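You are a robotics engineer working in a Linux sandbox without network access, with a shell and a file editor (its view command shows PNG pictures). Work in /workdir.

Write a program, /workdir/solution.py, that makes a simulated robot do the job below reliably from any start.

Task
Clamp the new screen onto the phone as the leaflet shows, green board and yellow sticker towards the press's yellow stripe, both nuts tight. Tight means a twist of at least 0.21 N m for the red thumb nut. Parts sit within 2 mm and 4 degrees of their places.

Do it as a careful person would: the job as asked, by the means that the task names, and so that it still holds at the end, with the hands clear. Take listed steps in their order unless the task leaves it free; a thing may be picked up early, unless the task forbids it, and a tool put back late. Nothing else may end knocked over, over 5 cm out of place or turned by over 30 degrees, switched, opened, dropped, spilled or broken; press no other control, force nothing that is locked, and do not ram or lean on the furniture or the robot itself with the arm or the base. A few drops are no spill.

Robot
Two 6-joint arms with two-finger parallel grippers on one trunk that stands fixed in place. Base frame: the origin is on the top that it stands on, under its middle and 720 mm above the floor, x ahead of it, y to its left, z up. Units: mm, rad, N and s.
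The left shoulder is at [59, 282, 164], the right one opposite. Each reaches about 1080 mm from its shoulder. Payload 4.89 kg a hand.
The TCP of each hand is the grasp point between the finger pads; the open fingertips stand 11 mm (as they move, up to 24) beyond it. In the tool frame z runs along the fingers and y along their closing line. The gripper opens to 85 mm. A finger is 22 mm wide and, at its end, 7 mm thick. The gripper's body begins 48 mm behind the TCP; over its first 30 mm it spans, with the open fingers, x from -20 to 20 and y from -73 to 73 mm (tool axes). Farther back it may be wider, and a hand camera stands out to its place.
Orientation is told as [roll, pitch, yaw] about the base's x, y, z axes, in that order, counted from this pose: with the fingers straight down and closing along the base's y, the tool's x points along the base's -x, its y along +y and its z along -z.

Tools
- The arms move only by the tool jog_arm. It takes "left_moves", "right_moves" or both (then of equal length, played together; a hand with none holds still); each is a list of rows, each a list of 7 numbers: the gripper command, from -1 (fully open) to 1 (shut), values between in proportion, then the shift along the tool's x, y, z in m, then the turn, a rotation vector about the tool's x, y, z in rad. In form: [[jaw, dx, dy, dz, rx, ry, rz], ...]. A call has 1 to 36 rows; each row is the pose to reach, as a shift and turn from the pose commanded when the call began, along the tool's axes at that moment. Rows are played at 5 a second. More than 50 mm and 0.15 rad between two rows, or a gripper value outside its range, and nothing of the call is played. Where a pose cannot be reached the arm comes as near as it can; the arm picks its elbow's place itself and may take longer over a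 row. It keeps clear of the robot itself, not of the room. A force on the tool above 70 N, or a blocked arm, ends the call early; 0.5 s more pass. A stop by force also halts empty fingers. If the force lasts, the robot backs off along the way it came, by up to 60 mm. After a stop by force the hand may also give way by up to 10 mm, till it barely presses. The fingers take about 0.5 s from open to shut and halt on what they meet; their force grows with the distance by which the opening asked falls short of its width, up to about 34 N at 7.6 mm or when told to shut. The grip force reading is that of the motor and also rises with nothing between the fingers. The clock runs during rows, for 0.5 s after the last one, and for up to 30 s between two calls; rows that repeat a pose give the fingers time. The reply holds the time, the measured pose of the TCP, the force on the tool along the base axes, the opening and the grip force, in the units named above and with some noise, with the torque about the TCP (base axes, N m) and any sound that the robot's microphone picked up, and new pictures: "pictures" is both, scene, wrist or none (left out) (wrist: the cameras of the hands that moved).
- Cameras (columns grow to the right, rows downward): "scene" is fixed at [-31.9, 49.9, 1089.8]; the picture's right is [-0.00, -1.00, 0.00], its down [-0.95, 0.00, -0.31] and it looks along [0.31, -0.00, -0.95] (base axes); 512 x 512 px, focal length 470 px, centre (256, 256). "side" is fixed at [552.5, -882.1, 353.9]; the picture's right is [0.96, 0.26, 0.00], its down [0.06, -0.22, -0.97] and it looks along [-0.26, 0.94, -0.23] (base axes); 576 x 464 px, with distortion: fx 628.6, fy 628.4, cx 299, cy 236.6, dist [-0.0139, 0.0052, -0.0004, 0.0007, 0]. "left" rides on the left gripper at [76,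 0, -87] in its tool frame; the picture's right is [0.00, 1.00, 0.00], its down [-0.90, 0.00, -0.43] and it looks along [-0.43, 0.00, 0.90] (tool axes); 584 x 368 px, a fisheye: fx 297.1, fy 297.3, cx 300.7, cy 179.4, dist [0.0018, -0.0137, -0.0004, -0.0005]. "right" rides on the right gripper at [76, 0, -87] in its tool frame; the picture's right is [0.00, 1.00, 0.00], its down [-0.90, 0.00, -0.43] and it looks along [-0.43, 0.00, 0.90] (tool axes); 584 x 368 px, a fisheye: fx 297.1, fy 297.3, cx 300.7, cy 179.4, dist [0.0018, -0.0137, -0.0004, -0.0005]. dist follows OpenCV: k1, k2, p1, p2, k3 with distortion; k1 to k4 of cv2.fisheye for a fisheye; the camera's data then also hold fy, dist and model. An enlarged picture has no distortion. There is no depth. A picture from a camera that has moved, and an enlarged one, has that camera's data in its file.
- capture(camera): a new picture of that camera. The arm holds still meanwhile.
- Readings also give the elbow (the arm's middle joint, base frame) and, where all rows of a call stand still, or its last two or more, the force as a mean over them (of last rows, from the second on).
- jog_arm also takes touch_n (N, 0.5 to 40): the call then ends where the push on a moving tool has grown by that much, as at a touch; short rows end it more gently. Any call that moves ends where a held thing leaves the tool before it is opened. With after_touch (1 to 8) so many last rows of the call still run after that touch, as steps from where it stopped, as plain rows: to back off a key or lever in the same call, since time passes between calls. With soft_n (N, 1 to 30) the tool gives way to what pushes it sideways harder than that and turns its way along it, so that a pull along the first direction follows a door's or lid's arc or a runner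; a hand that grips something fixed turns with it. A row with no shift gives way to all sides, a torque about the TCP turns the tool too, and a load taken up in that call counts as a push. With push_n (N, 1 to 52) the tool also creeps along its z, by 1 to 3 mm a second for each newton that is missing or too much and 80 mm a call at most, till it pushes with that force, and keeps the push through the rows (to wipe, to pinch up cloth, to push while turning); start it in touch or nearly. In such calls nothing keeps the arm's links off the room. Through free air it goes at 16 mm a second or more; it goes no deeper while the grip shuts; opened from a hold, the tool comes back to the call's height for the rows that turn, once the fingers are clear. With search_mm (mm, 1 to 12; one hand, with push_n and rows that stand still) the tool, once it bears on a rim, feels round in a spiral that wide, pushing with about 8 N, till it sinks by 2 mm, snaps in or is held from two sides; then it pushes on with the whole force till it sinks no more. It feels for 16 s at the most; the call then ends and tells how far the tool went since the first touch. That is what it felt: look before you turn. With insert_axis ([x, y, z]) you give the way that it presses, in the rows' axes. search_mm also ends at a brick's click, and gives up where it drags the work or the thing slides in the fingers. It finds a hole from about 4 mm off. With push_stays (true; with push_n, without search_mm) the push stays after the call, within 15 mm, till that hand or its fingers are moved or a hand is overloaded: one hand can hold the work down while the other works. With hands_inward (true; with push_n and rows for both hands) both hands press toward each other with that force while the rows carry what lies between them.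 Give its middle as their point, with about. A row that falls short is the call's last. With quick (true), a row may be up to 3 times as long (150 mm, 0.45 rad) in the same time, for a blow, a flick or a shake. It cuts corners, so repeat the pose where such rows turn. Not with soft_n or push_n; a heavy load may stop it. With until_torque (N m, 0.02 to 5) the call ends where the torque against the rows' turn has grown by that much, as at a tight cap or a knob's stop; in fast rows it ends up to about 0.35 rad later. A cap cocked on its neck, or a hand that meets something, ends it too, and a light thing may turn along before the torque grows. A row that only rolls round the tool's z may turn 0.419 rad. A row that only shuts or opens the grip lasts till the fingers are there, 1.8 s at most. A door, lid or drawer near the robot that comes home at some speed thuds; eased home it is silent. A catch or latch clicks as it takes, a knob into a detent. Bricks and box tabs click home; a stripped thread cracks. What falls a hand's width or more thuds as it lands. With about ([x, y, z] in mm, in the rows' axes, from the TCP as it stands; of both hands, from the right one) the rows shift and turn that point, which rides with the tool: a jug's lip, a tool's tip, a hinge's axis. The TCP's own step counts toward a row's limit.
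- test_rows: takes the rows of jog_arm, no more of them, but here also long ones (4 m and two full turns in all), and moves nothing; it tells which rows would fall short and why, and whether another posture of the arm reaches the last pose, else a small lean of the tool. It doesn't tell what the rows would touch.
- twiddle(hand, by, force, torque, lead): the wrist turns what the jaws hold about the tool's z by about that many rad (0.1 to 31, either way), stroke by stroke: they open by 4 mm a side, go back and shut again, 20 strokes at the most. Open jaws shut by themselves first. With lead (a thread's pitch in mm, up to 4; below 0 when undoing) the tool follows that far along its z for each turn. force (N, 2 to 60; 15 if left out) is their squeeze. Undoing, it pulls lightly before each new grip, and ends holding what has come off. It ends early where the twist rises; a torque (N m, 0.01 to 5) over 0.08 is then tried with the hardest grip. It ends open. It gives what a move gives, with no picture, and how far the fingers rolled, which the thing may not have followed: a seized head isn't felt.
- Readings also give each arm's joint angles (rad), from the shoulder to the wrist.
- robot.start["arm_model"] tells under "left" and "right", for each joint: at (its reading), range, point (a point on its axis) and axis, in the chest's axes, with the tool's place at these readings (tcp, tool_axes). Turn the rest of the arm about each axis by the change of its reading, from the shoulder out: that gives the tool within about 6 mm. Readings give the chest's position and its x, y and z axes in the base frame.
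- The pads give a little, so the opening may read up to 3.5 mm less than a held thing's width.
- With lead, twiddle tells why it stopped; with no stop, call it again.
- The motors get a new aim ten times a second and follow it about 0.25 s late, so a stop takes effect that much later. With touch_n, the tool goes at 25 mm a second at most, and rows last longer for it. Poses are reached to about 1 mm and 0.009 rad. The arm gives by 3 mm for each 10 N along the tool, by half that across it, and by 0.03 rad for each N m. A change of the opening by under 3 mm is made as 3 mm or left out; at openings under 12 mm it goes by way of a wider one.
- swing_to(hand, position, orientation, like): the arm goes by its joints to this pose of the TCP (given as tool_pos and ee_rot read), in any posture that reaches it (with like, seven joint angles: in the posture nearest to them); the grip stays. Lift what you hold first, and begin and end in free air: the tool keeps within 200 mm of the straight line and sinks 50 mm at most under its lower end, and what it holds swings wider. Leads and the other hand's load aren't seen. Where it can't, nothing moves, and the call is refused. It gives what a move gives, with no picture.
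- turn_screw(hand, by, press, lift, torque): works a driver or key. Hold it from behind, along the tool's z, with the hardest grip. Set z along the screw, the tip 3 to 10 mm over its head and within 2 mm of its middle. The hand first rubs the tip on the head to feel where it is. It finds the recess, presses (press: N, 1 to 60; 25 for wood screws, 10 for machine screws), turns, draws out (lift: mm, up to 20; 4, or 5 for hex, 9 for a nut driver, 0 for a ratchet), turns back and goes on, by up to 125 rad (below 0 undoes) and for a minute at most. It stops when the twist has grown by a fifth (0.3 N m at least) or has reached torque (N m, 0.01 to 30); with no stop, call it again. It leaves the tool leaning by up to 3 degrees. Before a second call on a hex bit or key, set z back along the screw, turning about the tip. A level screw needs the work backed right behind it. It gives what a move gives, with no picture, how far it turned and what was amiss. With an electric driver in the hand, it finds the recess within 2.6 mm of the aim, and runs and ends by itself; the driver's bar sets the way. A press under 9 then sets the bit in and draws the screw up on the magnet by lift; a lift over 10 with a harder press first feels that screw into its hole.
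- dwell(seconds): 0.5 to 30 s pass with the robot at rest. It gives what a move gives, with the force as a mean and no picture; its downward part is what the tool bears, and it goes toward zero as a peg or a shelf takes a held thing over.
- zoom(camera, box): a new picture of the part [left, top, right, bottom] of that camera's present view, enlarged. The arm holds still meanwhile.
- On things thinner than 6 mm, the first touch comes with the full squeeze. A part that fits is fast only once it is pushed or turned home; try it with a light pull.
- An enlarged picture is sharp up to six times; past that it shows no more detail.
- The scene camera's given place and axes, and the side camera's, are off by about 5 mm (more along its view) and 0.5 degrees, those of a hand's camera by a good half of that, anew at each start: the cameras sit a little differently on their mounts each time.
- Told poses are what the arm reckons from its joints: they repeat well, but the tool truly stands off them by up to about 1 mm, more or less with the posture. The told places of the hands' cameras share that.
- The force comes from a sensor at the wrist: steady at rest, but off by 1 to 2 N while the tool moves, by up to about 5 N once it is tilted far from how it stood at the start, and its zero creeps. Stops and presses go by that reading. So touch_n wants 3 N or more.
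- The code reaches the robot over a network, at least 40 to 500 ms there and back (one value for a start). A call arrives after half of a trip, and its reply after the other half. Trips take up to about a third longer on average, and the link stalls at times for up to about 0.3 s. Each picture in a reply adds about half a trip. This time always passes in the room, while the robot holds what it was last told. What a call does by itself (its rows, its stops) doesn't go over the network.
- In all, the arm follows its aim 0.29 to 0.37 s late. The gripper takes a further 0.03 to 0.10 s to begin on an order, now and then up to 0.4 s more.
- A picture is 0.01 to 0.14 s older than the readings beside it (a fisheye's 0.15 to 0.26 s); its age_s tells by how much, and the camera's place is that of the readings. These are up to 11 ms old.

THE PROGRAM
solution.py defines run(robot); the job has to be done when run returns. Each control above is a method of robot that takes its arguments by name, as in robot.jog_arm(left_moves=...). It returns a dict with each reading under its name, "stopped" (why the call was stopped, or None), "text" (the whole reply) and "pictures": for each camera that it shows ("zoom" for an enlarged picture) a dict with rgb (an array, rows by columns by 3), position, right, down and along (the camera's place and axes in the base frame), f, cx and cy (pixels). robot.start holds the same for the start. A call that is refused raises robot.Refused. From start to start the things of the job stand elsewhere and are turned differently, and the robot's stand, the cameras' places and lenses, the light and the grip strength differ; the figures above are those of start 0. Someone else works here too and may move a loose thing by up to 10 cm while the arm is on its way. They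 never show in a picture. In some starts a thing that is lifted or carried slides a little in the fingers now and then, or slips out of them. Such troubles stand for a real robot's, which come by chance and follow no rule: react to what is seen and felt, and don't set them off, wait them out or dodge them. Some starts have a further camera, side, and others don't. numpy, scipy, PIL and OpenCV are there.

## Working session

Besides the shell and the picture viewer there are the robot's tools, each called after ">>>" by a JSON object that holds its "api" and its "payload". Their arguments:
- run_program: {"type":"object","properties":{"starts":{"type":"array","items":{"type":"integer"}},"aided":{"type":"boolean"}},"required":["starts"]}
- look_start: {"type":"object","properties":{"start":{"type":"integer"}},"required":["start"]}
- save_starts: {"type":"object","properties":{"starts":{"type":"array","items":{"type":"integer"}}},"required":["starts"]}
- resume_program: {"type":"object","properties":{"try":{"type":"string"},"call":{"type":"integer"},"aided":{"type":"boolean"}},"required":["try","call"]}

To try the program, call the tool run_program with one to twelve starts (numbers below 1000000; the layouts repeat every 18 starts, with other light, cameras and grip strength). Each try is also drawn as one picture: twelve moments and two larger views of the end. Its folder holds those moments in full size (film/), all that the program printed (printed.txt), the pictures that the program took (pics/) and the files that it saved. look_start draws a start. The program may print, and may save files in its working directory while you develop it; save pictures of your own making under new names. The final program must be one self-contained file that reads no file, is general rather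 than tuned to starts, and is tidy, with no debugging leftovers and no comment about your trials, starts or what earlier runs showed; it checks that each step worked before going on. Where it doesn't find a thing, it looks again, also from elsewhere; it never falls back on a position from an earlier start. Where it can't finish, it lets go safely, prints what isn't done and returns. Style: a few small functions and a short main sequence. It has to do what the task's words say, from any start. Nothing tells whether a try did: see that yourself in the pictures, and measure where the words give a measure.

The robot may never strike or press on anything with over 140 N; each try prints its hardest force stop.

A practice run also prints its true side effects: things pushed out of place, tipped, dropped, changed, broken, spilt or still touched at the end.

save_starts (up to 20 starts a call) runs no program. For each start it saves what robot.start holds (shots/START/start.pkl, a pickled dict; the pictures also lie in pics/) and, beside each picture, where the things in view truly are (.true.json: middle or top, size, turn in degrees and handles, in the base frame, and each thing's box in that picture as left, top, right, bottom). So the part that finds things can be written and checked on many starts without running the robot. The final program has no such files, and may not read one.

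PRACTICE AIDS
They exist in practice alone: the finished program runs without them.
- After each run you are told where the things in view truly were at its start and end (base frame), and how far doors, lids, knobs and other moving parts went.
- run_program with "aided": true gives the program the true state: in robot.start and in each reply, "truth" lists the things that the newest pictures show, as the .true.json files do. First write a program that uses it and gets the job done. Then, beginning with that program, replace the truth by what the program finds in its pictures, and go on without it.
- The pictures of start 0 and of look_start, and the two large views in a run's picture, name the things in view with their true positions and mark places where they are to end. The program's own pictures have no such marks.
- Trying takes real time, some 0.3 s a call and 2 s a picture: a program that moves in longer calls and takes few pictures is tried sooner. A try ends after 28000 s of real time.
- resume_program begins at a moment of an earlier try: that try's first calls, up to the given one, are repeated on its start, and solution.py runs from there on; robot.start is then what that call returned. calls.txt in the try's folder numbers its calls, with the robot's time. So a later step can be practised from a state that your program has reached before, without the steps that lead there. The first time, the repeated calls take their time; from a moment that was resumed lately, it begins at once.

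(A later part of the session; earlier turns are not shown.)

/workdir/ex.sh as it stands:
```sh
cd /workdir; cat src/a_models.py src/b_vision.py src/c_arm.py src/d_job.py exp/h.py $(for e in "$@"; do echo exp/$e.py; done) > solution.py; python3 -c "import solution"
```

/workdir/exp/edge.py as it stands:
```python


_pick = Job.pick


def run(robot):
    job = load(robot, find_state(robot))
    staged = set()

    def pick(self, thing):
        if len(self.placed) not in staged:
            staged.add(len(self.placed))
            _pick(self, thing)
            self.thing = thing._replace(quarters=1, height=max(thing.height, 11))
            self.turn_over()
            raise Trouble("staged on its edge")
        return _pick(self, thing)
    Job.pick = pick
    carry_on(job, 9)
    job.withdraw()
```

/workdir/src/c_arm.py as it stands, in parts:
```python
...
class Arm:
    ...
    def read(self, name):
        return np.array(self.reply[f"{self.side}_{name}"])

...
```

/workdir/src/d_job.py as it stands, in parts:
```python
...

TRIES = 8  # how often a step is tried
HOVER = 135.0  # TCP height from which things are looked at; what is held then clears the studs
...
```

```bash
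cd /workdir && d=$(ls -d runs/0*_start92 | tail -1); echo $d; cut -c1-190 $d/log.txt | head -60
```

```text
runs/078_start92
===== red pad 169.8
saved 0 at call 44
  sighting [46.00 306.00 0.00 | 0.00 0.00 160.00] 0.41
  KEY 109 jog_arm stopped in row 4 (right hand) the force on the tool changed by as much as was asked; the commanded pose now lies on the row's line, as far along as the tool got
  hook [2.66 -0.19 4.70 | 0.31 -0.00 -0.19] [-0.1  0.8 -0.3]
  KEY 114 jog_arm stopped in row 4 (right hand) the force on the tool changed by as much as was asked; the commanded pose now lies on the row's line, as far along as the tool got
  hook [2.24 -0.55 4.90 | -0.14 -0.00 0.07] [ 0.1  0.9 -0.3]
  pulled [2.25 -130.38 4.90 | -0.14 -0.00 0.07] [ 0.   1.  -0.2]
  plan right 5 0
  hover right []
  sighting [292.00 -468.00 0.00 | 0.00 0.00 90.00] 0.34
  plan left 37 30
  hover left []
  KEY 152 jog_arm left hand out of reach, approached as far as the arm can row 2 (row 2: joint 3 at its end (1 is at the shoulder); short by 18.0 mm and 0.0 rad)
  sighting [16.00 314.00 0.00 | 0.00 0.00 170.00] 0.79
  hook [0.53 0.37 0.18 | -0.07 0.06 0.09] [0.2 0.2 0. ]
  pulled [0.53 -129.82 0.40 | -0.01 -0.00 0.09] [-0.4  0.9  0.7]
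  plan right 9 -15
  hover right [('[131.01 305.31 0.34 | -0.03 -0.01 -1.87]', 0.98), ('[131.01 305.30 0.34 | 0.05 0.00 178.13]', 0.98), ('[131.01 305.31 0.34 | -0.05 -0.00 -1.87]', 0.98)]
  low [131.35 305.43 0.40 | 0.06 -0.01 178.23] 1.0
  KEY 233 jog_arm right hand out of reach, approached as far as the arm can row 1 (row 1: the arm would meet the robot's body; short by 8.0 mm and 0.0 rad)
Mishap: the fingers met something beside the red pad.
  TROUBLE the fingers met something beside the red pad None
  sighting [134.00 302.00 0.00 | 0.00 0.00 0.00] 0.78
  plan right 42 30
  hover right [('[131.79 305.47 0.27 | 0.23 -0.36 -1.86]', 0.99), ('[131.78 305.47 0.27 | 0.23 -0.37 -1.86]', 0.99), ('[131.79 305.47 0.27 | 0.23 -0.36 -1.86]', 0.99)]
  low [131.71 305.43 0.60 | 0.07 0.07 -1.81] 1.0
  grip [30.19 0.43 -21.60 | 0.07 0.07 -179.99] 55.7 28.8 [-0.2 -0.2  2.6]
  in hand [30.42 0.15 -21.62 | 0.00 0.07 -179.89] 0.93 55.7 
  in hand [29.07 0.63 -26.48 | -1.08 -9.18 -179.23] 0.89 55.7 
  press [0.38 0.26 -0.15 | -0.04 -0.01 -0.08] 0.75
  in hand [28.53 0.23 -28.91 | -0.74 -12.61 -179.86] 0.84 55.7 
Mishap: the red pad needs a better grip.
  TROUBLE the red pad needs a better grip None
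  laid [231.00 -228.30 23.10 | 0.00 -0.52 89.67] [ 0.2 -3.7  7.8]
  sighting [232.00 -198.00 0.00 | 0.00 0.00 90.00] 0.93
  plan left 11 0
  hover left [('[231.60 -197.19 0.38 | -0.07 0.04 89.71]', 1.0), ('[231.60 -197.19 0.38 | -0.07 0.04 89.71]', 1.0), ('[231.60 -197.19 0.38 | -0.07 0.04 89.71]', 1.0)]
  low [231.74 -197.44 0.68 | -0.07 -0.12 89.74] 1.0
  grip [-0.71 -0.16 -21.72 | -0.07 -0.01 179.75] 56.0 29.5 [-0.5  0.6  2.1]
  in hand [-0.50 -0.23 -21.98 | -0.06 -0.01 179.98] 0.9 55.7 
  in hand [-0.62 -0.22 -21.84 | -0.04 -0.02 180.00] 0.89 55.7 
  STOP 304 jog_arm stopped in row 9 (left hand): the held thing left the tool; the commanded pose is now the measured one
  KEY 304 jog_arm stopped in row 9 (left hand) the held thing left the tool; the commanded pose is now the measured one
Mishap: the left arm stopped in row 9 (left hand): the held thing left the tool; the commanded pose is now the measured one.
  TROUBLE the left arm stopped in row 9 (left hand): the held thing left the tool; the commanded pose is now the measured one stopped in row 9 (left hand): the held thing left the tool; the 
Stopped the red pad could not be fitted
```

```bash
cd /workdir && sed -i 's/^TRIES = 8 /TRIES = 10 /' src/d_job.py && python3 - <<'EOF'
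s=open('/workdir/exp/edge.py').read()
s=s.replace("""            staged.add(len(self.placed))
            _pick(self, thing)
""","""            _pick(self, thing)
            staged.add(len(self.placed))
""")
open('/workdir/exp/edge.py','w').write(s)
EOF
bash ex.sh edge; grep saved runs/072_start88/log.txt | tr '\n' ';'
```

```text
saved 0 at call 45;saved 1 at call 125;saved 2 at call 162;saved 3 at call 188;saved 4 at call 214;saved 5 at call 241;saved 6 at call 279;saved 7 at call 356;saved 8 at call 435;saved 9 at call 515;
```

>>> {"api": "resume_program", "payload": {"try": "072_start88", "call": 279}}

```text
start 88: the program ran to its end; ended at 2053 s after 647 calls; force stops 0; side effects: none; picture: runs/079_start88/film.png
truly, at the start (base frame, mm): red press pad middle [195.0, 366.0, 3.0], turned -21.0 degrees; white phone body middle [476.0, 389.0, 4.0], turned 89.0 degrees; new phone screen middle [477.0, 107.0, 10.0], turned -91.0 degrees; blue press pad middle [148.0, -52.0, 3.0], turned -103.0 degrees; gold pressure bar middle [384.0, 70.0, 5.0], turned 89.0 degrees; white collar middle [390.0, -70.0, 5.0], turned -86.0 degrees; white collar middle [347.0, -98.0, 5.0], turned 61.0 degrees; red thumb nut middle [119.0, 148.0, 8.0], turned -147.0 degrees; red thumb nut middle [281.0, -141.0, 8.0], turned 108.0 degrees; black thumb nut middle [423.0, -230.0, 8.0], turned -90.0 degrees; small white monitor middle [505.0, -335.0, 43.0], turned -90.0 degrees; black thumb nut middle [365.0, -230.0, 8.0], turned -90.0 degrees; short orange spacer middle [430.0, -307.0, 10.0], turned -90.0 degrees; monitor rest middle [505.0, -335.0, 9.0], turned -90.0 degrees; screen press leaflet middle [620.0, 142.0, 133.0], turned -90.0 degrees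; long black spacer middle [430.0, -375.0, 28.0], turned -90.0 degrees
truly, at the end (base frame, mm): red press pad middle [272.0, 110.0, 19.0], turned 90.0 degrees; white phone body middle [272.0, 110.0, 26.0], turned -90.0 degrees; new phone screen middle [272.0, 110.0, 30.0], turned -90.0 degrees; blue press pad middle [272.0, 110.0, 35.0], turned -90.0 degrees; gold pressure bar middle [271.0, 110.0, 43.0], turned 90.0 degrees; white collar middle [272.0, 24.0, 53.0], turned 113.0 degrees; white collar middle [271.0, 195.0, 53.0], turned 119.0 degrees; red thumb nut middle [272.0, 196.0, 65.0], turned -147.0 degrees; red thumb nut middle [271.0, 24.0, 65.0], turned -89.0 degrees
Mishap: staged on its edge.
Mishap: the collar had to be turned over.
Mishap: staged on its edge.
Mishap: the thumb nut had to be turned over.
Mishap: the thumb nut had to be turned over.
Mishap: staged on its edge.
Mishap: the thumb nut had to be turned over.
Done
```

```bash
cd /workdir && d=$(ls -d runs/0*_start88 | tail -1); echo $d; grep -v "^  both\|  press \|seated\|stroke\|  nut \|KEY\|in hand\|TROUBLE\|plan\|slant" $d/log.txt | cut -c1-110 | head -130
```

```text
runs/079_start88
state /workdir/runs/072_start88/state_6.pkl 279
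===== collar 653.0
saved 6 at call 279
  sighting [550.00 -434.00 0.00 | 0.00 0.00 0.00] 0.55
  hover right []
  sighting [496.00 444.00 0.00 | 0.00 0.00 0.00] 0.46
  hover left []
  sighting [456.00 438.00 0.00 | 0.00 0.00 0.00] 0.4
  hover left []
  sighting [390.00 -70.00 0.00 | 0.00 0.00 0.00] 0.94
  hover left [('[389.92 -69.73 0.01 | -0.13 -0.08 37.73]', 0.62), ('[389.92 -69.73 0.01 | -0.13 -0.08 37.73]',
  posture 0 0.97 [390.17 -69.99 -0.21 | -0.04 -0.09 -1.17]
  low [390.17 -69.76 -0.13 | 0.02 -0.29 -0.60] 0.98
  grip [0.08 -0.02 -26.33 | -0.31 0.03 165.01] 21.7 34.2 [0.  0.3 0.6]
  laid [397.90 -15.00 26.80 | 0.11 -0.00 -89.73] [-0.3  0.3  1.2]
Mishap: staged on its edge.
  sighting [234.00 12.00 0.00 | 0.00 0.00 0.00] 0.54
  hover left []
  sighting [548.00 -364.00 0.00 | 0.00 0.00 0.00] 0.53
  hover right []
  sighting [310.00 14.00 0.00 | 0.00 0.00 0.00] 0.48
  hover right []
  sighting [540.00 -442.00 0.00 | 0.00 0.00 0.00] 0.48
  hover right []
  sighting [550.00 -434.00 0.00 | 0.00 0.00 0.00] 0.5
  hover right []
  sighting [550.00 -330.00 0.00 | 0.00 0.00 0.00] 0.49
  hover right []
  sighting [310.00 18.00 0.00 | 0.00 0.00 0.00] 0.49
  hover right []
  posture 1 0.53 [308.59 16.08 0.09 | 0.01 8.93 -2.43]
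  sighting [398.00 -18.00 0.00 | 0.00 0.00 0.00] 0.47
  hover right []
  posture 1 0.92 [398.67 -15.43 -0.06 | -0.02 0.84 89.59]
  hover right [('[398.80 -15.34 -0.09 | -0.01 0.78 88.32]', 0.72), ('[398.81 -15.36 -0.26 | -0.05 1.16 88.30]'
  low [398.57 -15.26 -0.60 | -0.01 0.32 89.32] 0.95
  grip [0.08 -0.07 -28.60 | 0.39 0.03 0.05] 20.5 26.9 [ 0.1 -1.1  1.4]
  laid [397.50 59.20 27.10 | -0.17 0.23 89.61] [-0.4 -0.4  0.7]
Mishap: the collar had to be turned over.
  sighting [396.00 58.00 0.00 | 0.00 0.00 0.00] 0.92
  hover right [('[396.27 58.14 -0.28 | -0.15 -0.20 -4.11]', 0.57), ('[396.27 58.14 -0.28 | -0.15 -0.20 -4.11]'
  posture 0 0.97 [396.34 57.77 -0.03 | -0.09 -0.04 -2.17]
  low [396.39 58.08 0.03 | -0.17 -0.14 -0.33] 0.98
  grip [0.05 0.09 -26.57 | 0.03 0.07 -134.70] 20.5 27.1 [ 0.8 -1.3  0.8]
  down True [-0.25 -0.15 -0.27 | 0.02 1.16 0.17] [ 0.3 -0.8  1.1] [0.12 0.05 0.03]
===== thumb nut 1137.8
saved 7 at call 484
  sighting [282.00 -140.00 0.00 | 0.00 0.00 0.00] 0.84
  hover right [('[281.17 -140.55 -0.34 | -0.09 -0.11 -7.27]', 0.79), ('[281.17 -140.55 -0.34 | -0.09 -0.11 -7.
  posture 0 0.95 [281.45 -140.46 0.23 | -0.02 0.02 0.38]
  low [281.28 -140.35 0.18 | -0.12 0.05 1.34] 0.97
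  grip [0.26 -0.11 -27.22 | 0.14 0.16 105.08] 29.3 34.4 [ 0.3 -0.9  0.8]
  laid [396.90 -40.20 27.30 | -0.11 -0.11 90.01] [-0.1 -1.4  3.9]
Mishap: staged on its edge.
  sighting [120.00 146.00 0.00 | 0.00 0.00 0.00] 0.74
  hover right [('[119.55 147.47 3.17 | 0.14 -0.07 -6.40]', 0.74), ('[118.72 148.31 -0.17 | -0.11 -0.03 4.05]',
  posture 0 0.91 [119.32 147.20 3.03 | -0.04 -0.03 5.05]
  low [120.13 147.02 2.88 | 0.10 -0.19 1.50] 0.91
  grip [0.22 -0.27 -27.73 | -0.26 0.02 -135.22] 29.3 33.9 [ 0.  -0.3  0.4]
  down False [-0.08 0.24 7.65 | 0.04 -0.51 -0.10] [-0.2 -1.1  0.6] [ 0.12 -0.02  0.02]
===== thumb nut 1380.9
saved 8 at call 614
  sighting [398.00 -48.00 0.00 | 0.00 0.00 0.00] 0.44
  hover right []
  posture 1 0.63 [399.63 -40.00 0.83 | -0.07 -7.29 85.17]
  posture 1 0.73 [399.54 -40.05 0.43 | -0.06 -6.21 85.55]
  posture 1 0.7 [399.45 -40.02 0.47 | -0.05 -6.23 85.76]
  posture 1 0.88 [399.50 -43.01 1.02 | -0.04 2.69 89.33]
  hover right [('[398.57 -43.77 0.64 | 0.03 1.42 88.07]', 0.83), ('[398.58 -43.79 0.66 | -0.00 1.47 88.14]', 0
  low [398.36 -44.18 1.34 | 0.08 1.43 87.94] 0.99
  grip [0.25 -0.08 -29.57 | 0.07 -0.17 0.33] 27.7 21.0 [ 0.5 -1.   0.7]
  laid [397.30 34.60 31.10 | -0.29 0.00 89.90] [ 0.5 -0.4  1.9]
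Mishap: the thumb nut had to be turned over.
  sighting [396.00 34.00 0.00 | 0.00 0.00 0.00] 0.83
  hover right [('[398.23 34.49 -0.27 | -11.19 0.36 11.49]', 0.8), ('[398.23 34.49 -0.27 | -11.19 0.36 11.49]',
  posture 0 0.54 [397.82 37.20 -0.17 | 0.02 -0.22 0.05]
  posture 2 0.87 [397.71 37.08 0.25 | 0.17 0.01 -1.71]
  hover right [('[398.04 37.18 -0.09 | -0.05 0.20 4.25]', 0.74), ('[398.05 37.25 -0.34 | -0.23 0.15 -2.63]', 0
  low [398.02 36.89 0.29 | 0.26 0.06 -3.54] 0.89
  grip [-0.09 -0.16 -26.91 | -0.14 0.17 -90.00] 28.1 27.5 [ 0.8 -0.7  0.6]
  laid [396.90 111.00 27.50 | -0.00 0.11 90.24] [-0.5 -1.2  2.8]
Mishap: the thumb nut had to be turned over.
  sighting [396.00 110.00 0.00 | 0.00 0.00 0.00] 0.88
  hover left [('[396.93 111.80 -0.15 | -0.01 0.08 -0.91]', 0.86), ('[396.92 111.79 -0.27 | 0.10 0.03 5.81]', 0
  posture 0 0.97 [397.14 111.99 0.21 | -0.04 -0.08 1.46]
  low [397.07 112.24 0.50 | -0.03 0.04 0.12] 0.94
  grip [0.00 0.52 -27.40 | 0.09 -0.08 89.78] 27.7 27.2 [-0.6 -0.1  0.7]
  laid [397.10 35.30 27.80 | 0.17 0.29 -89.38] [-0.7  0.5  4.5]
Mishap: staged on its edge.
  sighting [398.00 42.00 0.00 | 0.00 0.00 0.00] 0.48
  hover left []
  posture 1 0.85 [397.00 39.74 2.06 | -0.01 -1.67 90.80]
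  posture 1 0.84 [396.99 39.75 2.08 | -0.01 -1.68 90.79]
  posture 1 0.85 [396.99 39.75 2.09 | -0.02 -1.66 90.81]
  posture 1 0.83 [396.99 39.76 2.11 | -0.02 -1.68 90.79]
  posture 1 0.85 [397.00 39.73 2.03 | 0.01 -1.67 90.80]
  hover left [('[397.86 37.10 0.53 | -0.04 1.67 90.29]', 0.86), ('[397.83 36.75 1.89 | -0.01 1.05 90.36]', 0.8
  low [397.81 36.45 1.36 | -0.16 1.52 90.61] 0.87
  grip [-0.20 0.18 -30.35 | 0.36 -0.09 -0.21] 27.7 20.5 [-1.2  0.2  0.7]
  laid [397.20 -40.00 31.80 | 0.00 -0.23 -89.73] [-0.8 -0.6  1.6]
Mishap: the thumb nut had to be turned over.
  sighting [396.00 -40.00 0.00 | 0.00 0.00 0.00] 0.86
  hover left [('[395.96 -40.81 -2.21 | 0.02 -0.02 1.75]', 0.76), ('[396.70 -41.05 -0.17 | -0.02 -0.02 1.22]', 
  posture 0 0.93 [396.93 -41.37 0.26 | 0.06 0.03 -3.20]
  low [396.86 -41.19 0.01 | 0.16 0.16 2.25] 0.98
  grip [-0.19 -0.18 -26.89 | 0.17 -0.20 -165.01] 29.6 34.4 [-0.6 -0.4  1.2]
  down False [-0.00 -0.24 7.92 | 0.03 -0.50 0.07] [-1.1 -0.6  1.3] [ 0.16 -0.09 -0.01]
Done
```

```bash
cd /workdir && grep -A8 "low \[120.13" runs/079_start88/log.txt | cut -c1-120; bash ex.sh
```

```text
  low [120.13 147.02 2.88 | 0.10 -0.19 1.50] 0.91
  grip [0.22 -0.27 -27.73 | -0.26 0.02 -135.22] 29.3 33.9 [ 0.  -0.3  0.4]
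  in hand [0.94 -0.13 -29.47 | 0.19 0.55 0.00] 0.82 29.3 
  in hand [1.32 -0.17 -29.85 | 0.19 0.22 0.00] 0.91 29.3 
  press [-0.08 0.31 -0.05 | 0.00 -0.00 -0.06] 0.91
  in hand [1.36 -0.18 -29.89 | 0.17 0.16 0.00] 0.94 29.3 
  in hand [1.32 -0.16 -29.84 | 0.17 0.19 0.00] 0.84 29.3 
  press [-0.03 -0.29 0.05 | -0.01 -0.01 0.00] 0.92
  KEY 557 jog_arm stopped in row 11 (right hand) the force on the tool changed by as much as was asked; the commanded po
```

>>> {"api": "run_program", "payload": {"starts": [91,92,96,97,98,99,100,101,102,103,104,105]}}

```text
start 91: the program ran to its end; ended at 1335 s after 630 calls; force stops 0; side effects: none; picture: runs/080_start91/film.png
truly, at the start (base frame, mm): red press pad middle [92.0, 172.0, 3.0], turned 124.0 degrees; white phone body middle [307.0, 189.0, 4.0], turned -171.0 degrees; new phone screen middle [418.0, 16.0, 10.0], turned -93.0 degrees; blue press pad middle [98.0, -126.0, 3.0], turned -66.0 degrees; gold pressure bar middle [327.0, 9.0, 5.0], turned -93.0 degrees; white collar middle [340.0, -131.0, 5.0], turned 58.0 degrees; white collar middle [403.0, -218.0, 5.0], turned -81.0 degrees; red thumb nut middle [185.0, -174.0, 8.0], turned -113.0 degrees; red thumb nut middle [285.0, -177.0, 8.0], turned -58.0 degrees; screen press leaflet middle [574.0, 10.0, 133.0], turned -90.0 degrees; small white monitor middle [455.0, -435.0, 43.0], turned -90.0 degrees; black thumb nut middle [373.0, -330.0, 8.0], turned -90.0 degrees; monitor rest middle [455.0, -435.0, 9.0], turned -90.0 degrees; short orange spacer middle [380.0, -407.0, 10.0], turned -90.0 degrees; black thumb nut middle [315.0, -330.0, 8.0], turned -90.0 degrees; long black spacer middle [380.0, -475.0, 28.0], turned -90.0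 degrees
truly, at the end (base frame, mm): red press pad middle [220.0, 10.0, 19.0], turned 90.0 degrees; white phone body middle [220.0, 9.0, 26.0], turned -90.0 degrees; new phone screen middle [220.0, 10.0, 30.0], turned -90.0 degrees; blue press pad middle [220.0, 10.0, 35.0], turned -90.0 degrees; gold pressure bar middle [220.0, 10.0, 43.0], turned -90.0 degrees; white collar middle [220.0, -76.0, 52.0], turned -49.0 degrees; white collar middle [220.0, 95.0, 52.0], turned -37.0 degrees; red thumb nut middle [220.0, 96.0, 64.0], turned -9.0 degrees; red thumb nut middle [221.0, -76.0, 64.0], turned 165.0 degrees
Mishap: the red pad is not in the fingers.
Mishap: the right arm stopped in row 5 (right hand): the held thing left the tool; the commanded pose is now the measured one.
Mishap: the left arm stopped in row 13 (left hand): the held thing left the tool; the commanded pose is now the measured one.
Done: the screen is clamped and both nuts are tight.

start 92: the program ran to its end; ended at 1115 s after 560 calls; force stops 0; side effects: none; picture: runs/080_start92/film.png
truly, at the start (base frame, mm): red press pad middle [42.0, 244.0, 3.0], turned 162.0 degrees; white phone body middle [326.0, 254.0, 4.0], turned -165.0 degrees; new phone screen middle [420.0, -31.0, 10.0], turned -99.0 degrees; blue press pad middle [97.0, -158.0, 3.0], turned 73.0 degrees; gold pressure bar middle [323.0, 35.0, 5.0], turned -95.0 degrees; white collar middle [354.0, -225.0, 5.0], turned 172.0 degrees; white collar middle [109.0, 74.0, 5.0], turned 108.0 degrees; red thumb nut middle [321.0, -159.0, 8.0], turned -93.0 degrees; red thumb nut middle [417.0, -247.0, 8.0], turned -122.0 degrees; screen press leaflet middle [582.0, -81.0, 133.0], turned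 -89.0 degrees; small white monitor middle [455.0, -435.0, 43.0], turned -90.0 degrees; black thumb nut middle [373.0, -330.0, 8.0], turned -90.0 degrees; monitor rest middle [455.0, -435.0, 9.0], turned -90.0 degrees; short orange spacer middle [380.0, -407.0, 10.0], turned -90.0 degrees; black thumb nut middle [315.0, -330.0, 8.0], turned -90.0 degrees; long black spacer middle [380.0, -475.0, 28.0], turned -90.0 degrees
truly, at the end (base frame, mm): red press pad middle [219.0, 11.0, 19.0], turned 90.0 degrees; white phone body middle [219.0, 10.0, 26.0], turned -90.0 degrees; new phone screen middle [219.0, 10.0, 30.0], turned -90.0 degrees; blue press pad middle [219.0, 11.0, 35.0], turned 90.0 degrees; gold pressure bar middle [219.0, 11.0, 43.0], turned -90.0 degrees; white collar middle [219.0, 96.0, 52.0], turned -113.0 degrees; white collar middle [220.0, -76.0, 52.0], turned -71.0 degrees; red thumb nut middle [219.0, 96.0, 64.0], turned 40.0 degrees; red thumb nut middle [219.0, -76.0, 64.0], turned 78.0 degrees
Mishap: the left arm stopped in row 24 (left hand): the held thing left the tool; the commanded pose is now the measured one.
Mishap: the left arm stopped in row 7 (left hand): the held thing left the tool; the commanded pose is now the measured one.
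Done: the screen is clamped and both nuts are tight.

start 96: the program ran to its end; ended at 1041 s after 537 calls; force stops 0; side effects: none; picture: runs/080_start96/film.png
truly, at the start (base frame, mm): red press pad middle [174.0, 305.0, 3.0], turned 120.0 degrees; white phone body middle [94.0, -58.0, 4.0], turned 84.0 degrees; new phone screen middle [358.0, -91.0, 10.0], turned -95.0 degrees; blue press pad middle [161.0, -192.0, 3.0], turned 22.0 degrees; gold pressure bar middle [350.0, 218.0, 5.0], turned -152.0 degrees; white collar middle [144.0, 138.0, 5.0], turned 122.0 degrees; white collar middle [25.0, -199.0, 5.0], turned -74.0 degrees; red thumb nut middle [279.0, -145.0, 8.0], turned -124.0 degrees; red thumb nut middle [429.0, -20.0, 8.0], turned -16.0 degrees; screen press leaflet middle [571.0, -28.0, 133.0], turned -91.0 degrees; black thumb nut middle [373.0, -330.0, 8.0], turned -90.0 degrees; small white monitor middle [455.0, -435.0, 43.0], turned -90.0 degrees; orange ringer middle [250.0, 545.0, 3.0], turned -90.0 degrees; monitor rest middle [455.0, -435.0, 9.0], turned -90.0 degrees; black thumb nut middle [315.0, -330.0, 8.0], turned -90.0 degrees; short orange spacer middle [380.0, -407.0, 10.0], turned -90.0 degrees
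truly, at the end (base frame, mm): red press pad middle [221.0, 10.0, 19.0], turned -90.0 degrees; white phone body middle [221.0, 10.0, 26.0], turned -90.0 degrees; new phone screen middle [221.0, 10.0, 30.0], turned -90.0 degrees; blue press pad middle [221.0, 10.0, 35.0], turned 90.0 degrees; gold pressure bar middle [221.0, 11.0, 43.0], turned 90.0 degrees; white collar middle [221.0, -76.0, 52.0], turned 47.0 degrees; white collar middle [221.0, 96.0, 52.0], turned 135.0 degrees; red thumb nut middle [221.0, -76.0, 64.0], turned 84.0 degrees; red thumb nut middle [221.0, 96.0, 64.0], turned 40.0 degrees
Mishap: the red pad needs a better grip.
Done: the screen is clamped and both nuts are tight.

start 97: the program ran to its end; ended at 1431 s after 603 calls; force stops 0; side effects: none; picture: runs/080_start97/film.png
truly, at the start (base frame, mm): red press pad middle [245.0, 274.0, 3.0], turned -60.0 degrees; white phone body middle [162.0, 69.0, 4.0], turned 79.0 degrees; new phone screen middle [460.0, 63.0, 10.0], turned -87.0 degrees; blue press pad middle [266.0, -162.0, 3.0], turned 109.0 degrees; gold pressure bar middle [361.0, -20.0, 5.0], turned -90.0 degrees; white collar middle [426.0, -91.0, 5.0], turned 88.0 degrees; white collar middle [44.0, -114.0, 5.0], turned -26.0 degrees; red thumb nut middle [365.0, -167.0, 8.0], turned 46.0 degrees; red thumb nut middle [441.0, -170.0, 8.0], turned -167.0 degrees; small white monitor middle [505.0, -385.0, 43.0], turned -90.0 degrees; black thumb nut middle [423.0, -280.0, 8.0], turned -90.0 degrees; screen press leaflet middle [613.0, 69.0, 133.0], turned -92.0 degrees; monitor rest middle [505.0, -385.0, 9.0], turned -90.0 degrees; short orange spacer middle [430.0, -357.0, 10.0],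 turned -90.0 degrees; black thumb nut middle [365.0, -280.0, 8.0], turned -90.0 degrees; long black spacer middle [430.0, -425.0, 28.0], turned -90.0 degrees
truly, at the end (base frame, mm): red press pad middle [271.0, 60.0, 19.0], turned -90.0 degrees; white phone body middle [271.0, 59.0, 26.0], turned -90.0 degrees; new phone screen middle [271.0, 60.0, 30.0], turned -90.0 degrees; blue press pad middle [271.0, 59.0, 35.0], turned 90.0 degrees; gold pressure bar middle [271.0, 60.0, 43.0], turned -90.0 degrees; white collar middle [271.0, 145.0, 52.0], turned 102.0 degrees; white collar middle [271.0, -26.0, 52.0], turned -177.0 degrees; red thumb nut middle [271.0, -26.0, 64.0], turned 91.0 degrees; red thumb nut middle [271.0, 146.0, 64.0], turned -78.0 degrees
Mishap: the red pad is not in the fingers.
Mishap: the screen is not in the fingers.
Mishap: the fingers met something beside the pressure bar.
Done: the screen is clamped and both nuts are tight.

start 98: the program ran to its end; ended at 1613 s after 686 calls; force stops 0; side effects: none; picture: runs/080_start98/film.png
truly, at the start (base frame, mm): red press pad middle [89.0, 177.0, 3.0], turned 127.0 degrees; white phone body middle [274.0, 265.0, 4.0], turned 93.0 degrees; new phone screen middle [452.0, 97.0, 10.0], turned -92.0 degrees; blue press pad middle [271.0, -158.0, 3.0], turned -82.0 degrees; gold pressure bar middle [375.0, 59.0, 5.0], turned -93.0 degrees; white collar middle [173.0, -140.0, 5.0], turned -40.0 degrees; white collar middle [91.0, 39.0, 5.0], turned -71.0 degrees; red thumb nut middle [487.0, -245.0, 8.0], turned 162.0 degrees; red thumb nut middle [347.0, -158.0, 8.0], turned 32.0 degrees; screen press leaflet middle [605.0, 55.0, 133.0], turned -89.0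 degrees; black thumb nut middle [423.0, -280.0, 8.0], turned -90.0 degrees; small white monitor middle [505.0, -385.0, 43.0], turned -90.0 degrees; black thumb nut middle [365.0, -280.0, 8.0], turned -90.0 degrees; short orange spacer middle [430.0, -357.0, 10.0], turned -90.0 degrees; monitor rest middle [505.0, -385.0, 9.0], turned -90.0 degrees; screen press middle [272.0, 60.0, 37.0], turned -90.0 degrees
truly, at the end (base frame, mm): red press pad middle [271.0, 59.0, 19.0], turned 90.0 degrees; white phone body middle [271.0, 60.0, 26.0], turned -90.0 degrees; new phone screen middle [270.0, 60.0, 30.0], turned -90.0 degrees; blue press pad middle [271.0, 60.0, 35.0], turned -90.0 degrees; gold pressure bar middle [270.0, 60.0, 43.0], turned -90.0 degrees; white collar middle [271.0, 147.0, 52.0], turned -24.0 degrees; white collar middle [270.0, -26.0, 52.0], turned 49.0 degrees; red thumb nut middle [270.0, 146.0, 64.0], turned -103.0 degrees; red thumb nut middle [270.0, -26.0, 64.0], turned 60.0 degrees
Mishap: the phone body is not in the fingers.
Mishap: the right arm stopped in row 17 (right hand): the held thing left the tool; the commanded pose is now the measured one.
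Mishap: the phone body is not in the fingers.
Mishap: the phone body is not in the fingers.
Mishap: the right arm stopped in row 18 (right hand): the held thing left the tool; the commanded pose is now the measured one.
Mishap: the fingers missed the screen.
Mishap: the blue pad is not in the fingers.
Mishap: the pressure bar is not in the fingers.
Done: the screen is clamped and both nuts are tight.

start 99: the program ran to its end; ended at 1106 s after 557 calls; force stops 0; side effects: none; picture: runs/080_start99/film.png
truly, at the start (base frame, mm): red press pad middle [101.0, 209.0, 3.0], turned 23.0 degrees; white phone body middle [350.0, 340.0, 4.0], turned 97.0 degrees; new phone screen middle [472.0, 125.0, 10.0], turned -92.0 degrees; blue press pad middle [136.0, -42.0, 3.0], turned -78.0 degrees; gold pressure bar middle [363.0, 105.0, 5.0], turned -89.0 degrees; white collar middle [240.0, -175.0, 5.0], turned 140.0 degrees; white collar middle [439.0, -176.0, 5.0], turned -164.0 degrees; red thumb nut middle [291.0, -186.0, 8.0], turned 85.0 degrees; red thumb nut middle [442.0, -112.0, 8.0], turned -128.0 degrees; screen press leaflet middle [628.0, 92.0, 133.0], turned -90.0 degrees; black thumb nut middle [423.0, -280.0, 8.0], turned -90.0 degrees; small white monitor middle [505.0, -385.0, 43.0], turned -90.0 degrees; black thumb nut middle [365.0, -280.0, 8.0], turned -90.0 degrees; short orange spacer middle [430.0, -357.0, 10.0], turned -90.0 degrees; monitor rest middle [505.0, -385.0, 9.0], turned -90.0 degrees; long black spacer middle [430.0, -425.0, 28.0], turned -90.0 degrees
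truly, at the end (base frame, mm): red press pad middle [271.0, 59.0, 19.0], turned -90.0 degrees; white phone body middle [271.0, 59.0, 26.0], turned -90.0 degrees; new phone screen middle [271.0, 59.0, 30.0], turned -90.0 degrees; blue press pad middle [271.0, 60.0, 35.0], turned -90.0 degrees; gold pressure bar middle [270.0, 60.0, 43.0], turned -90.0 degrees; white collar middle [270.0, 146.0, 52.0], turned -159.0 degrees; white collar middle [270.0, -26.0, 52.0], turned 78.0 degrees; red thumb nut middle [271.0, 146.0, 64.0], turned -119.0 degrees; red thumb nut middle [271.0, -26.0, 64.0], turned -51.0 degrees
Mishap: the left arm stopped in row 6 (left hand): the held thing left the tool; the commanded pose is now the measured one.
Mishap: the pressure bar is not in the fingers.
Done: the screen is clamped and both nuts are tight.

start 100: the program ran to its end; ended at 1048 s after 523 calls; force stops 0; side effects: none; picture: runs/080_start100/film.png
truly, at the start (base frame, mm): red press pad middle [215.0, 226.0, 3.0], turned 103.0 degrees; white phone body middle [387.0, 266.0, 4.0], turned 115.0 degrees; new phone screen middle [402.0, 114.0, 10.0], turned -86.0 degrees; blue press pad middle [277.0, -215.0, 3.0], turned 171.0 degrees; gold pressure bar middle [325.0, 10.0, 5.0], turned -90.0 degrees; white collar middle [417.0, -5.0, 5.0], turned -89.0 degrees; white collar middle [381.0, -117.0, 5.0], turned -101.0 degrees; red thumb nut middle [120.0, -197.0, 8.0], turned -167.0 degrees; red thumb nut middle [407.0, -276.0, 8.0], turned 80.0 degrees; screen press leaflet middle [565.0, 92.0, 133.0], turned -91.0 degrees; black thumb nut middle [373.0, -330.0, 8.0], turned -90.0 degrees; small white monitor middle [455.0, -435.0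, 43.0], turned -90.0 degrees; monitor rest middle [455.0, -435.0, 9.0], turned -90.0 degrees; black thumb nut middle [315.0, -330.0, 8.0], turned -90.0 degrees; short orange spacer middle [380.0, -407.0, 10.0], turned -90.0 degrees; long black spacer middle [380.0, -475.0, 28.0], turned -90.0 degrees
truly, at the end (base frame, mm): red press pad middle [221.0, 10.0, 19.0], turned 90.0 degrees; white phone body middle [220.0, 9.0, 26.0], turned -90.0 degrees; new phone screen middle [220.0, 10.0, 30.0], turned -90.0 degrees; blue press pad middle [221.0, 9.0, 35.0], turned -90.0 degrees; gold pressure bar middle [220.0, 9.0, 43.0], turned -90.0 degrees; white collar middle [221.0, 95.0, 52.0], turned -15.0 degrees; white collar middle [220.0, -76.0, 52.0], turned 109.0 degrees; red thumb nut middle [221.0, 95.0, 64.0], turned -68.0 degrees; red thumb nut middle [220.0, -77.0, 64.0], turned -48.0 degrees
Done: the screen is clamped and both nuts are tight.

start 101: the program ran to its end; ended at 4933 s after 1204 calls; force stops 1, the hardest at 70 N; side effects: none; picture: runs/080_start101/film.png
truly, at the start (base frame, mm): red press pad middle [58.0, 215.0, 3.0], turned -20.0 degrees; white phone body middle [449.0, 332.0, 4.0], turned 0.0 degrees; new phone screen middle [468.0, 101.0, 10.0], turned -85.0 degrees; blue press pad middle [329.0, -191.0, 3.0], turned -7.0 degrees; gold pressure bar middle [381.0, 44.0, 5.0], turned -94.0 degrees; white collar middle [165.0, -52.0, 5.0], turned 156.0 degrees; white collar middle [197.0, -178.0, 5.0], turned -31.0 degrees; red thumb nut middle [169.0, 116.0, 8.0], turned -83.0 degrees; red thumb nut middle [361.0, -106.0, 8.0], turned -4.0 degrees; screen press leaflet middle [628.0, 73.0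, 133.0], turned -88.0 degrees; small white monitor middle [505.0, -385.0, 43.0], turned -90.0 degrees; black thumb nut middle [423.0, -280.0, 8.0], turned -90.0 degrees; monitor rest middle [505.0, -385.0, 9.0], turned -90.0 degrees; short orange spacer middle [430.0, -357.0, 10.0], turned -90.0 degrees; long black spacer middle [430.0, -425.0, 28.0], turned -90.0 degrees; black thumb nut middle [365.0, -280.0, 8.0], turned -90.0 degrees
truly, at the end (base frame, mm): red press pad middle [276.0, 62.0, 29.0], turned -90.0 degrees; white phone body middle [449.0, 332.0, 4.0], turned 0.0 degrees; new phone screen middle [468.0, 101.0, 10.0], turned -85.0 degrees; blue press pad middle [329.0, -191.0, 3.0], turned -7.0 degrees; gold pressure bar middle [381.0, 44.0, 5.0], turned -94.0 degrees; white collar middle [165.0, -52.0, 5.0], turned 156.0 degrees; white collar middle [197.0, -178.0, 5.0], turned -31.0 degrees; red thumb nut middle [169.0, 116.0, 8.0], turned -83.0 degrees; red thumb nut middle [361.0, -106.0, 8.0], turned -4.0 degrees
Mishap: the red pad is not in the fingers.
Mishap: the red pad was not found.
Mishap: the red pad was not found.
Mishap: the red pad was not found.
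Mishap: the red pad was not found.
Mishap: the red pad was not found.
Mishap: the red pad was not found.
Mishap: the red pad was not found.
Mishap: the red pad was not found.
Mishap: the red pad was not found.
Stopped: the red pad could not be fitted. Not done: fit the red pad, fit the phone body, fit the screen, fit the blue pad, fit the pressure bar, fit the collar, fit the collar, fit the thumb nut, fit the thumb nut, tighten the nuts.

start 102: the program ran to its end; ended at 1131 s after 524 calls; force stops 0; side effects: none; picture: runs/080_start102/film.png
truly, at the start (base frame, mm): red press pad middle [393.0, 331.0, 3.0], turned -90.0 degrees; white phone body middle [220.0, 395.0, 4.0], turned 129.0 degrees; new phone screen middle [468.0, 70.0, 10.0], turned -89.0 degrees; blue press pad middle [127.0, -105.0, 3.0], turned 164.0 degrees; gold pressure bar middle [378.0, 21.0, 5.0], turned -84.0 degrees; white collar middle [365.0, 195.0, 5.0], turned 28.0 degrees; white collar middle [337.0, -150.0, 5.0], turned 18.0 degrees; red thumb nut middle [175.0, 116.0, 8.0], turned -1.0 degrees; red thumb nut middle [466.0, -171.0, 8.0], turned 89.0 degrees; screen press leaflet middle [623.0, -21.0, 133.0], turned -92.0 degrees; small white monitor middle [505.0, -385.0, 43.0], turned -90.0 degrees; monitor rest middle [505.0, -385.0, 9.0], turned -90.0 degrees; black thumb nut middle [423.0, -280.0, 8.0], turned -90.0 degrees; short orange spacer middle [430.0, -357.0, 10.0], turned -90.0 degrees; long black spacer middle [430.0, -425.0, 28.0], turned -90.0 degrees; black thumb nut middle [365.0, -280.0, 8.0], turned -90.0 degrees
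truly, at the end (base frame, mm): red press pad middle [271.0, 60.0, 19.0], turned -90.0 degrees; white phone body middle [271.0, 60.0, 26.0], turned -90.0 degrees; new phone screen middle [271.0, 61.0, 30.0], turned -90.0 degrees; blue press pad middle [271.0, 60.0, 35.0], turned 90.0 degrees; gold pressure bar middle [271.0, 60.0, 43.0], turned -90.0 degrees; white collar middle [272.0, -26.0, 52.0], turned -47.0 degrees; white collar middle [270.0, 146.0, 52.0], turned -131.0 degrees; red thumb nut middle [271.0, -26.0, 64.0], turned -96.0 degrees; red thumb nut middle [270.0, 146.0, 64.0], turned 123.0 degrees
Done: the screen is clamped and both nuts are tight.

start 103: the program ran to its end; ended at 1266 s after 608 calls; force stops 0; side effects: none; picture: runs/080_start103/film.png
truly, at the start (base frame, mm): red press pad middle [153.0, 288.0, 3.0], turned 43.0 degrees; white phone body middle [331.0, 277.0, 4.0], turned 158.0 degrees; new phone screen middle [462.0, 60.0, 10.0], turned -90.0 degrees; blue press pad middle [148.0, -138.0, 3.0], turned 149.0 degrees; gold pressure bar middle [373.0, 10.0, 5.0], turned -97.0 degrees; white collar middle [544.0, -181.0, 5.0], turned -20.0 degrees; white collar middle [121.0, 66.0, 5.0], turned -35.0 degrees; red thumb nut middle [301.0, -142.0, 8.0], turned 93.0 degrees; red thumb nut middle [342.0, -210.0, 8.0], turned -129.0 degrees; screen press leaflet middle [617.0, 68.0, 133.0], turned -94.0 degrees; black thumb nut middle [423.0, -280.0, 8.0], turned -90.0 degrees; screen press middle [272.0, 60.0, 37.0], turned -90.0 degrees; small white monitor middle [505.0, -385.0, 43.0], turned -90.0 degrees; black thumb nut middle [365.0, -280.0, 8.0], turned -90.0 degrees; short orange spacer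 middle [430.0, -357.0, 10.0], turned -90.0 degrees; monitor rest middle [505.0, -385.0, 9.0], turned -90.0 degrees
truly, at the end (base frame, mm): red press pad middle [271.0, 59.0, 19.0], turned 90.0 degrees; white phone body middle [271.0, 59.0, 26.0], turned -90.0 degrees; new phone screen middle [271.0, 60.0, 30.0], turned -90.0 degrees; blue press pad middle [270.0, 60.0, 35.0], turned 90.0 degrees; gold pressure bar middle [270.0, 60.0, 43.0], turned -90.0 degrees; white collar middle [270.0, -26.0, 52.0], turned -141.0 degrees; white collar middle [271.0, 146.0, 52.0], turned -125.0 degrees; red thumb nut middle [270.0, 145.0, 64.0], turned -106.0 degrees; red thumb nut middle [271.0, -27.0, 64.0], turned -66.0 degrees
Mishap: the red pad needs a better grip.
Mishap: the fingers met something beside the collar.
Done: the screen is clamped and both nuts are tight.

start 104: the program ran to its end; ended at 1206 s after 572 calls; force stops 0; side effects: none; picture: runs/080_start104/film.png
truly, at the start (base frame, mm): red press pad middle [204.0, 342.0, 3.0], turned -60.0 degrees; white phone body middle [372.0, 296.0, 4.0], turned 175.0 degrees; new phone screen middle [357.0, 64.0, 10.0], turned -80.0 degrees; blue press pad middle [13.0, -134.0, 3.0], turned 148.0 degrees; gold pressure bar middle [291.0, 185.0, 5.0], turned -6.0 degrees; white collar middle [331.0, -278.0, 5.0], turned -76.0 degrees; white collar middle [336.0, -64.0, 5.0], turned 85.0 degrees; red thumb nut middle [244.0, -174.0, 8.0], turned 142.0 degrees; red thumb nut middle [339.0, -201.0, 8.0], turned 172.0 degrees; screen press leaflet middle [579.0, -66.0, 133.0], turned -91.0 degrees; black thumb nut middle [373.0, -330.0, 8.0], turned -90.0 degrees; small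 white monitor middle [455.0, -435.0, 43.0], turned -90.0 degrees; screen rest middle [357.0, 64.0, 4.0], turned -80.0 degrees; black thumb nut middle [315.0, -330.0, 8.0], turned -90.0 degrees; monitor rest middle [455.0, -435.0, 9.0], turned -90.0 degrees; short orange spacer middle [380.0, -407.0, 10.0], turned -90.0 degrees
truly, at the end (base frame, mm): red press pad middle [184.0, 38.0, 19.0], turned -101.0 degrees; white phone body middle [183.0, 38.0, 26.0], turned -101.0 degrees; new phone screen middle [183.0, 38.0, 30.0], turned -101.0 degrees; blue press pad middle [183.0, 38.0, 35.0], turned 79.0 degrees; gold pressure bar middle [184.0, 39.0, 43.0], turned -102.0 degrees; white collar middle [201.0, 122.0, 52.0], turned 4.0 degrees; white collar middle [166.0, -46.0, 52.0], turned -80.0 degrees; red thumb nut middle [166.0, -46.0, 64.0], turned 176.0 degrees; red thumb nut middle [200.0, 122.0, 64.0], turned -68.0 degrees
Stopped: a nut is not between the fingers. Not done: tighten the nuts.

start 105: the program ran to its end; ended at 1270 s after 641 calls; force stops 0; side effects: none; picture: runs/080_start105/film.png
truly, at the start (base frame, mm): red press pad middle [210.0, 303.0, 3.0], turned -73.0 degrees; white phone body middle [381.0, 252.0, 4.0], turned -22.0 degrees; new phone screen middle [419.0, -8.0, 10.0], turned -96.0 degrees; blue press pad middle [147.0, -187.0, 3.0], turned 90.0 degrees; gold pressure bar middle [325.0, 61.0, 5.0], turned -91.0 degrees; white collar middle [136.0, 71.0, 5.0], turned -17.0 degrees; white collar middle [403.0, -213.0, 5.0], turned 106.0 degrees; red thumb nut middle [405.0, 100.0, 8.0], turned 127.0 degrees; red thumb nut middle [327.0, -115.0, 8.0], turned 65.0 degrees; screen press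 leaflet middle [574.0, 10.0, 133.0], turned -90.0 degrees; black thumb nut middle [373.0, -330.0, 8.0], turned -90.0 degrees; small white monitor middle [455.0, -435.0, 43.0], turned -90.0 degrees; black thumb nut middle [315.0, -330.0, 8.0], turned -90.0 degrees; monitor rest middle [455.0, -435.0, 9.0], turned -90.0 degrees; short orange spacer middle [380.0, -407.0, 10.0], turned -90.0 degrees; long black spacer middle [380.0, -475.0, 28.0], turned -90.0 degrees
truly, at the end (base frame, mm): red press pad middle [221.0, 9.0, 19.0], turned -90.0 degrees; white phone body middle [221.0, 9.0, 26.0], turned -90.0 degrees; new phone screen middle [221.0, 9.0, 30.0], turned -90.0 degrees; blue press pad middle [221.0, 9.0, 35.0], turned 90.0 degrees; gold pressure bar middle [221.0, 10.0, 43.0], turned -90.0 degrees; white collar middle [220.0, -76.0, 52.0], turned 157.0 degrees; white collar middle [221.0, 96.0, 52.0], turned 180.0 degrees; red thumb nut middle [220.0, -77.0, 64.0], turned -121.0 degrees; red thumb nut middle [221.0, 95.0, 64.0], turned -141.0 degrees
Mishap: the right arm stopped in row 7 (right hand): the held thing left the tool; the commanded pose is now the measured one.
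Mishap: the left arm stopped in row 8 (left hand): the held thing left the tool; the commanded pose is now the measured one.
Mishap: the thumb nut had to be turned over.
Done: the screen is clamped and both nuts are tight.
```

```bash
cd /workdir; wc -l src/*; cat final.sh ex.sh; ls runs | tail -15
```

```text
  118 src/a_models.py
  198 src/b_vision.py
  144 src/c_arm.py
  750 src/d_job.py
 1210 total
cd /workdir; cat src/a_models.py src/b_vision.py src/c_arm.py src/d_job.py | grep -v "# DBG" | python3 -c "
import sys,re
open('/workdir/solution.py','w').write(re.sub(r'\n{4,}','\n\n\n',sys.stdin.read()))"; python3 -c "import solution"
cd /workdir; cat src/a_models.py src/b_vision.py src/c_arm.py src/d_job.py exp/h.py $(for e in "$@"; do echo exp/$e.py; done) > solution.py; python3 -c "import solution"
077_start92
078_start92
079_start88
080_start100
080_start101
080_start102
080_start103
080_start104
080_start105
080_start91
080_start92
080_start96
080_start97
080_start98
080_start99
```

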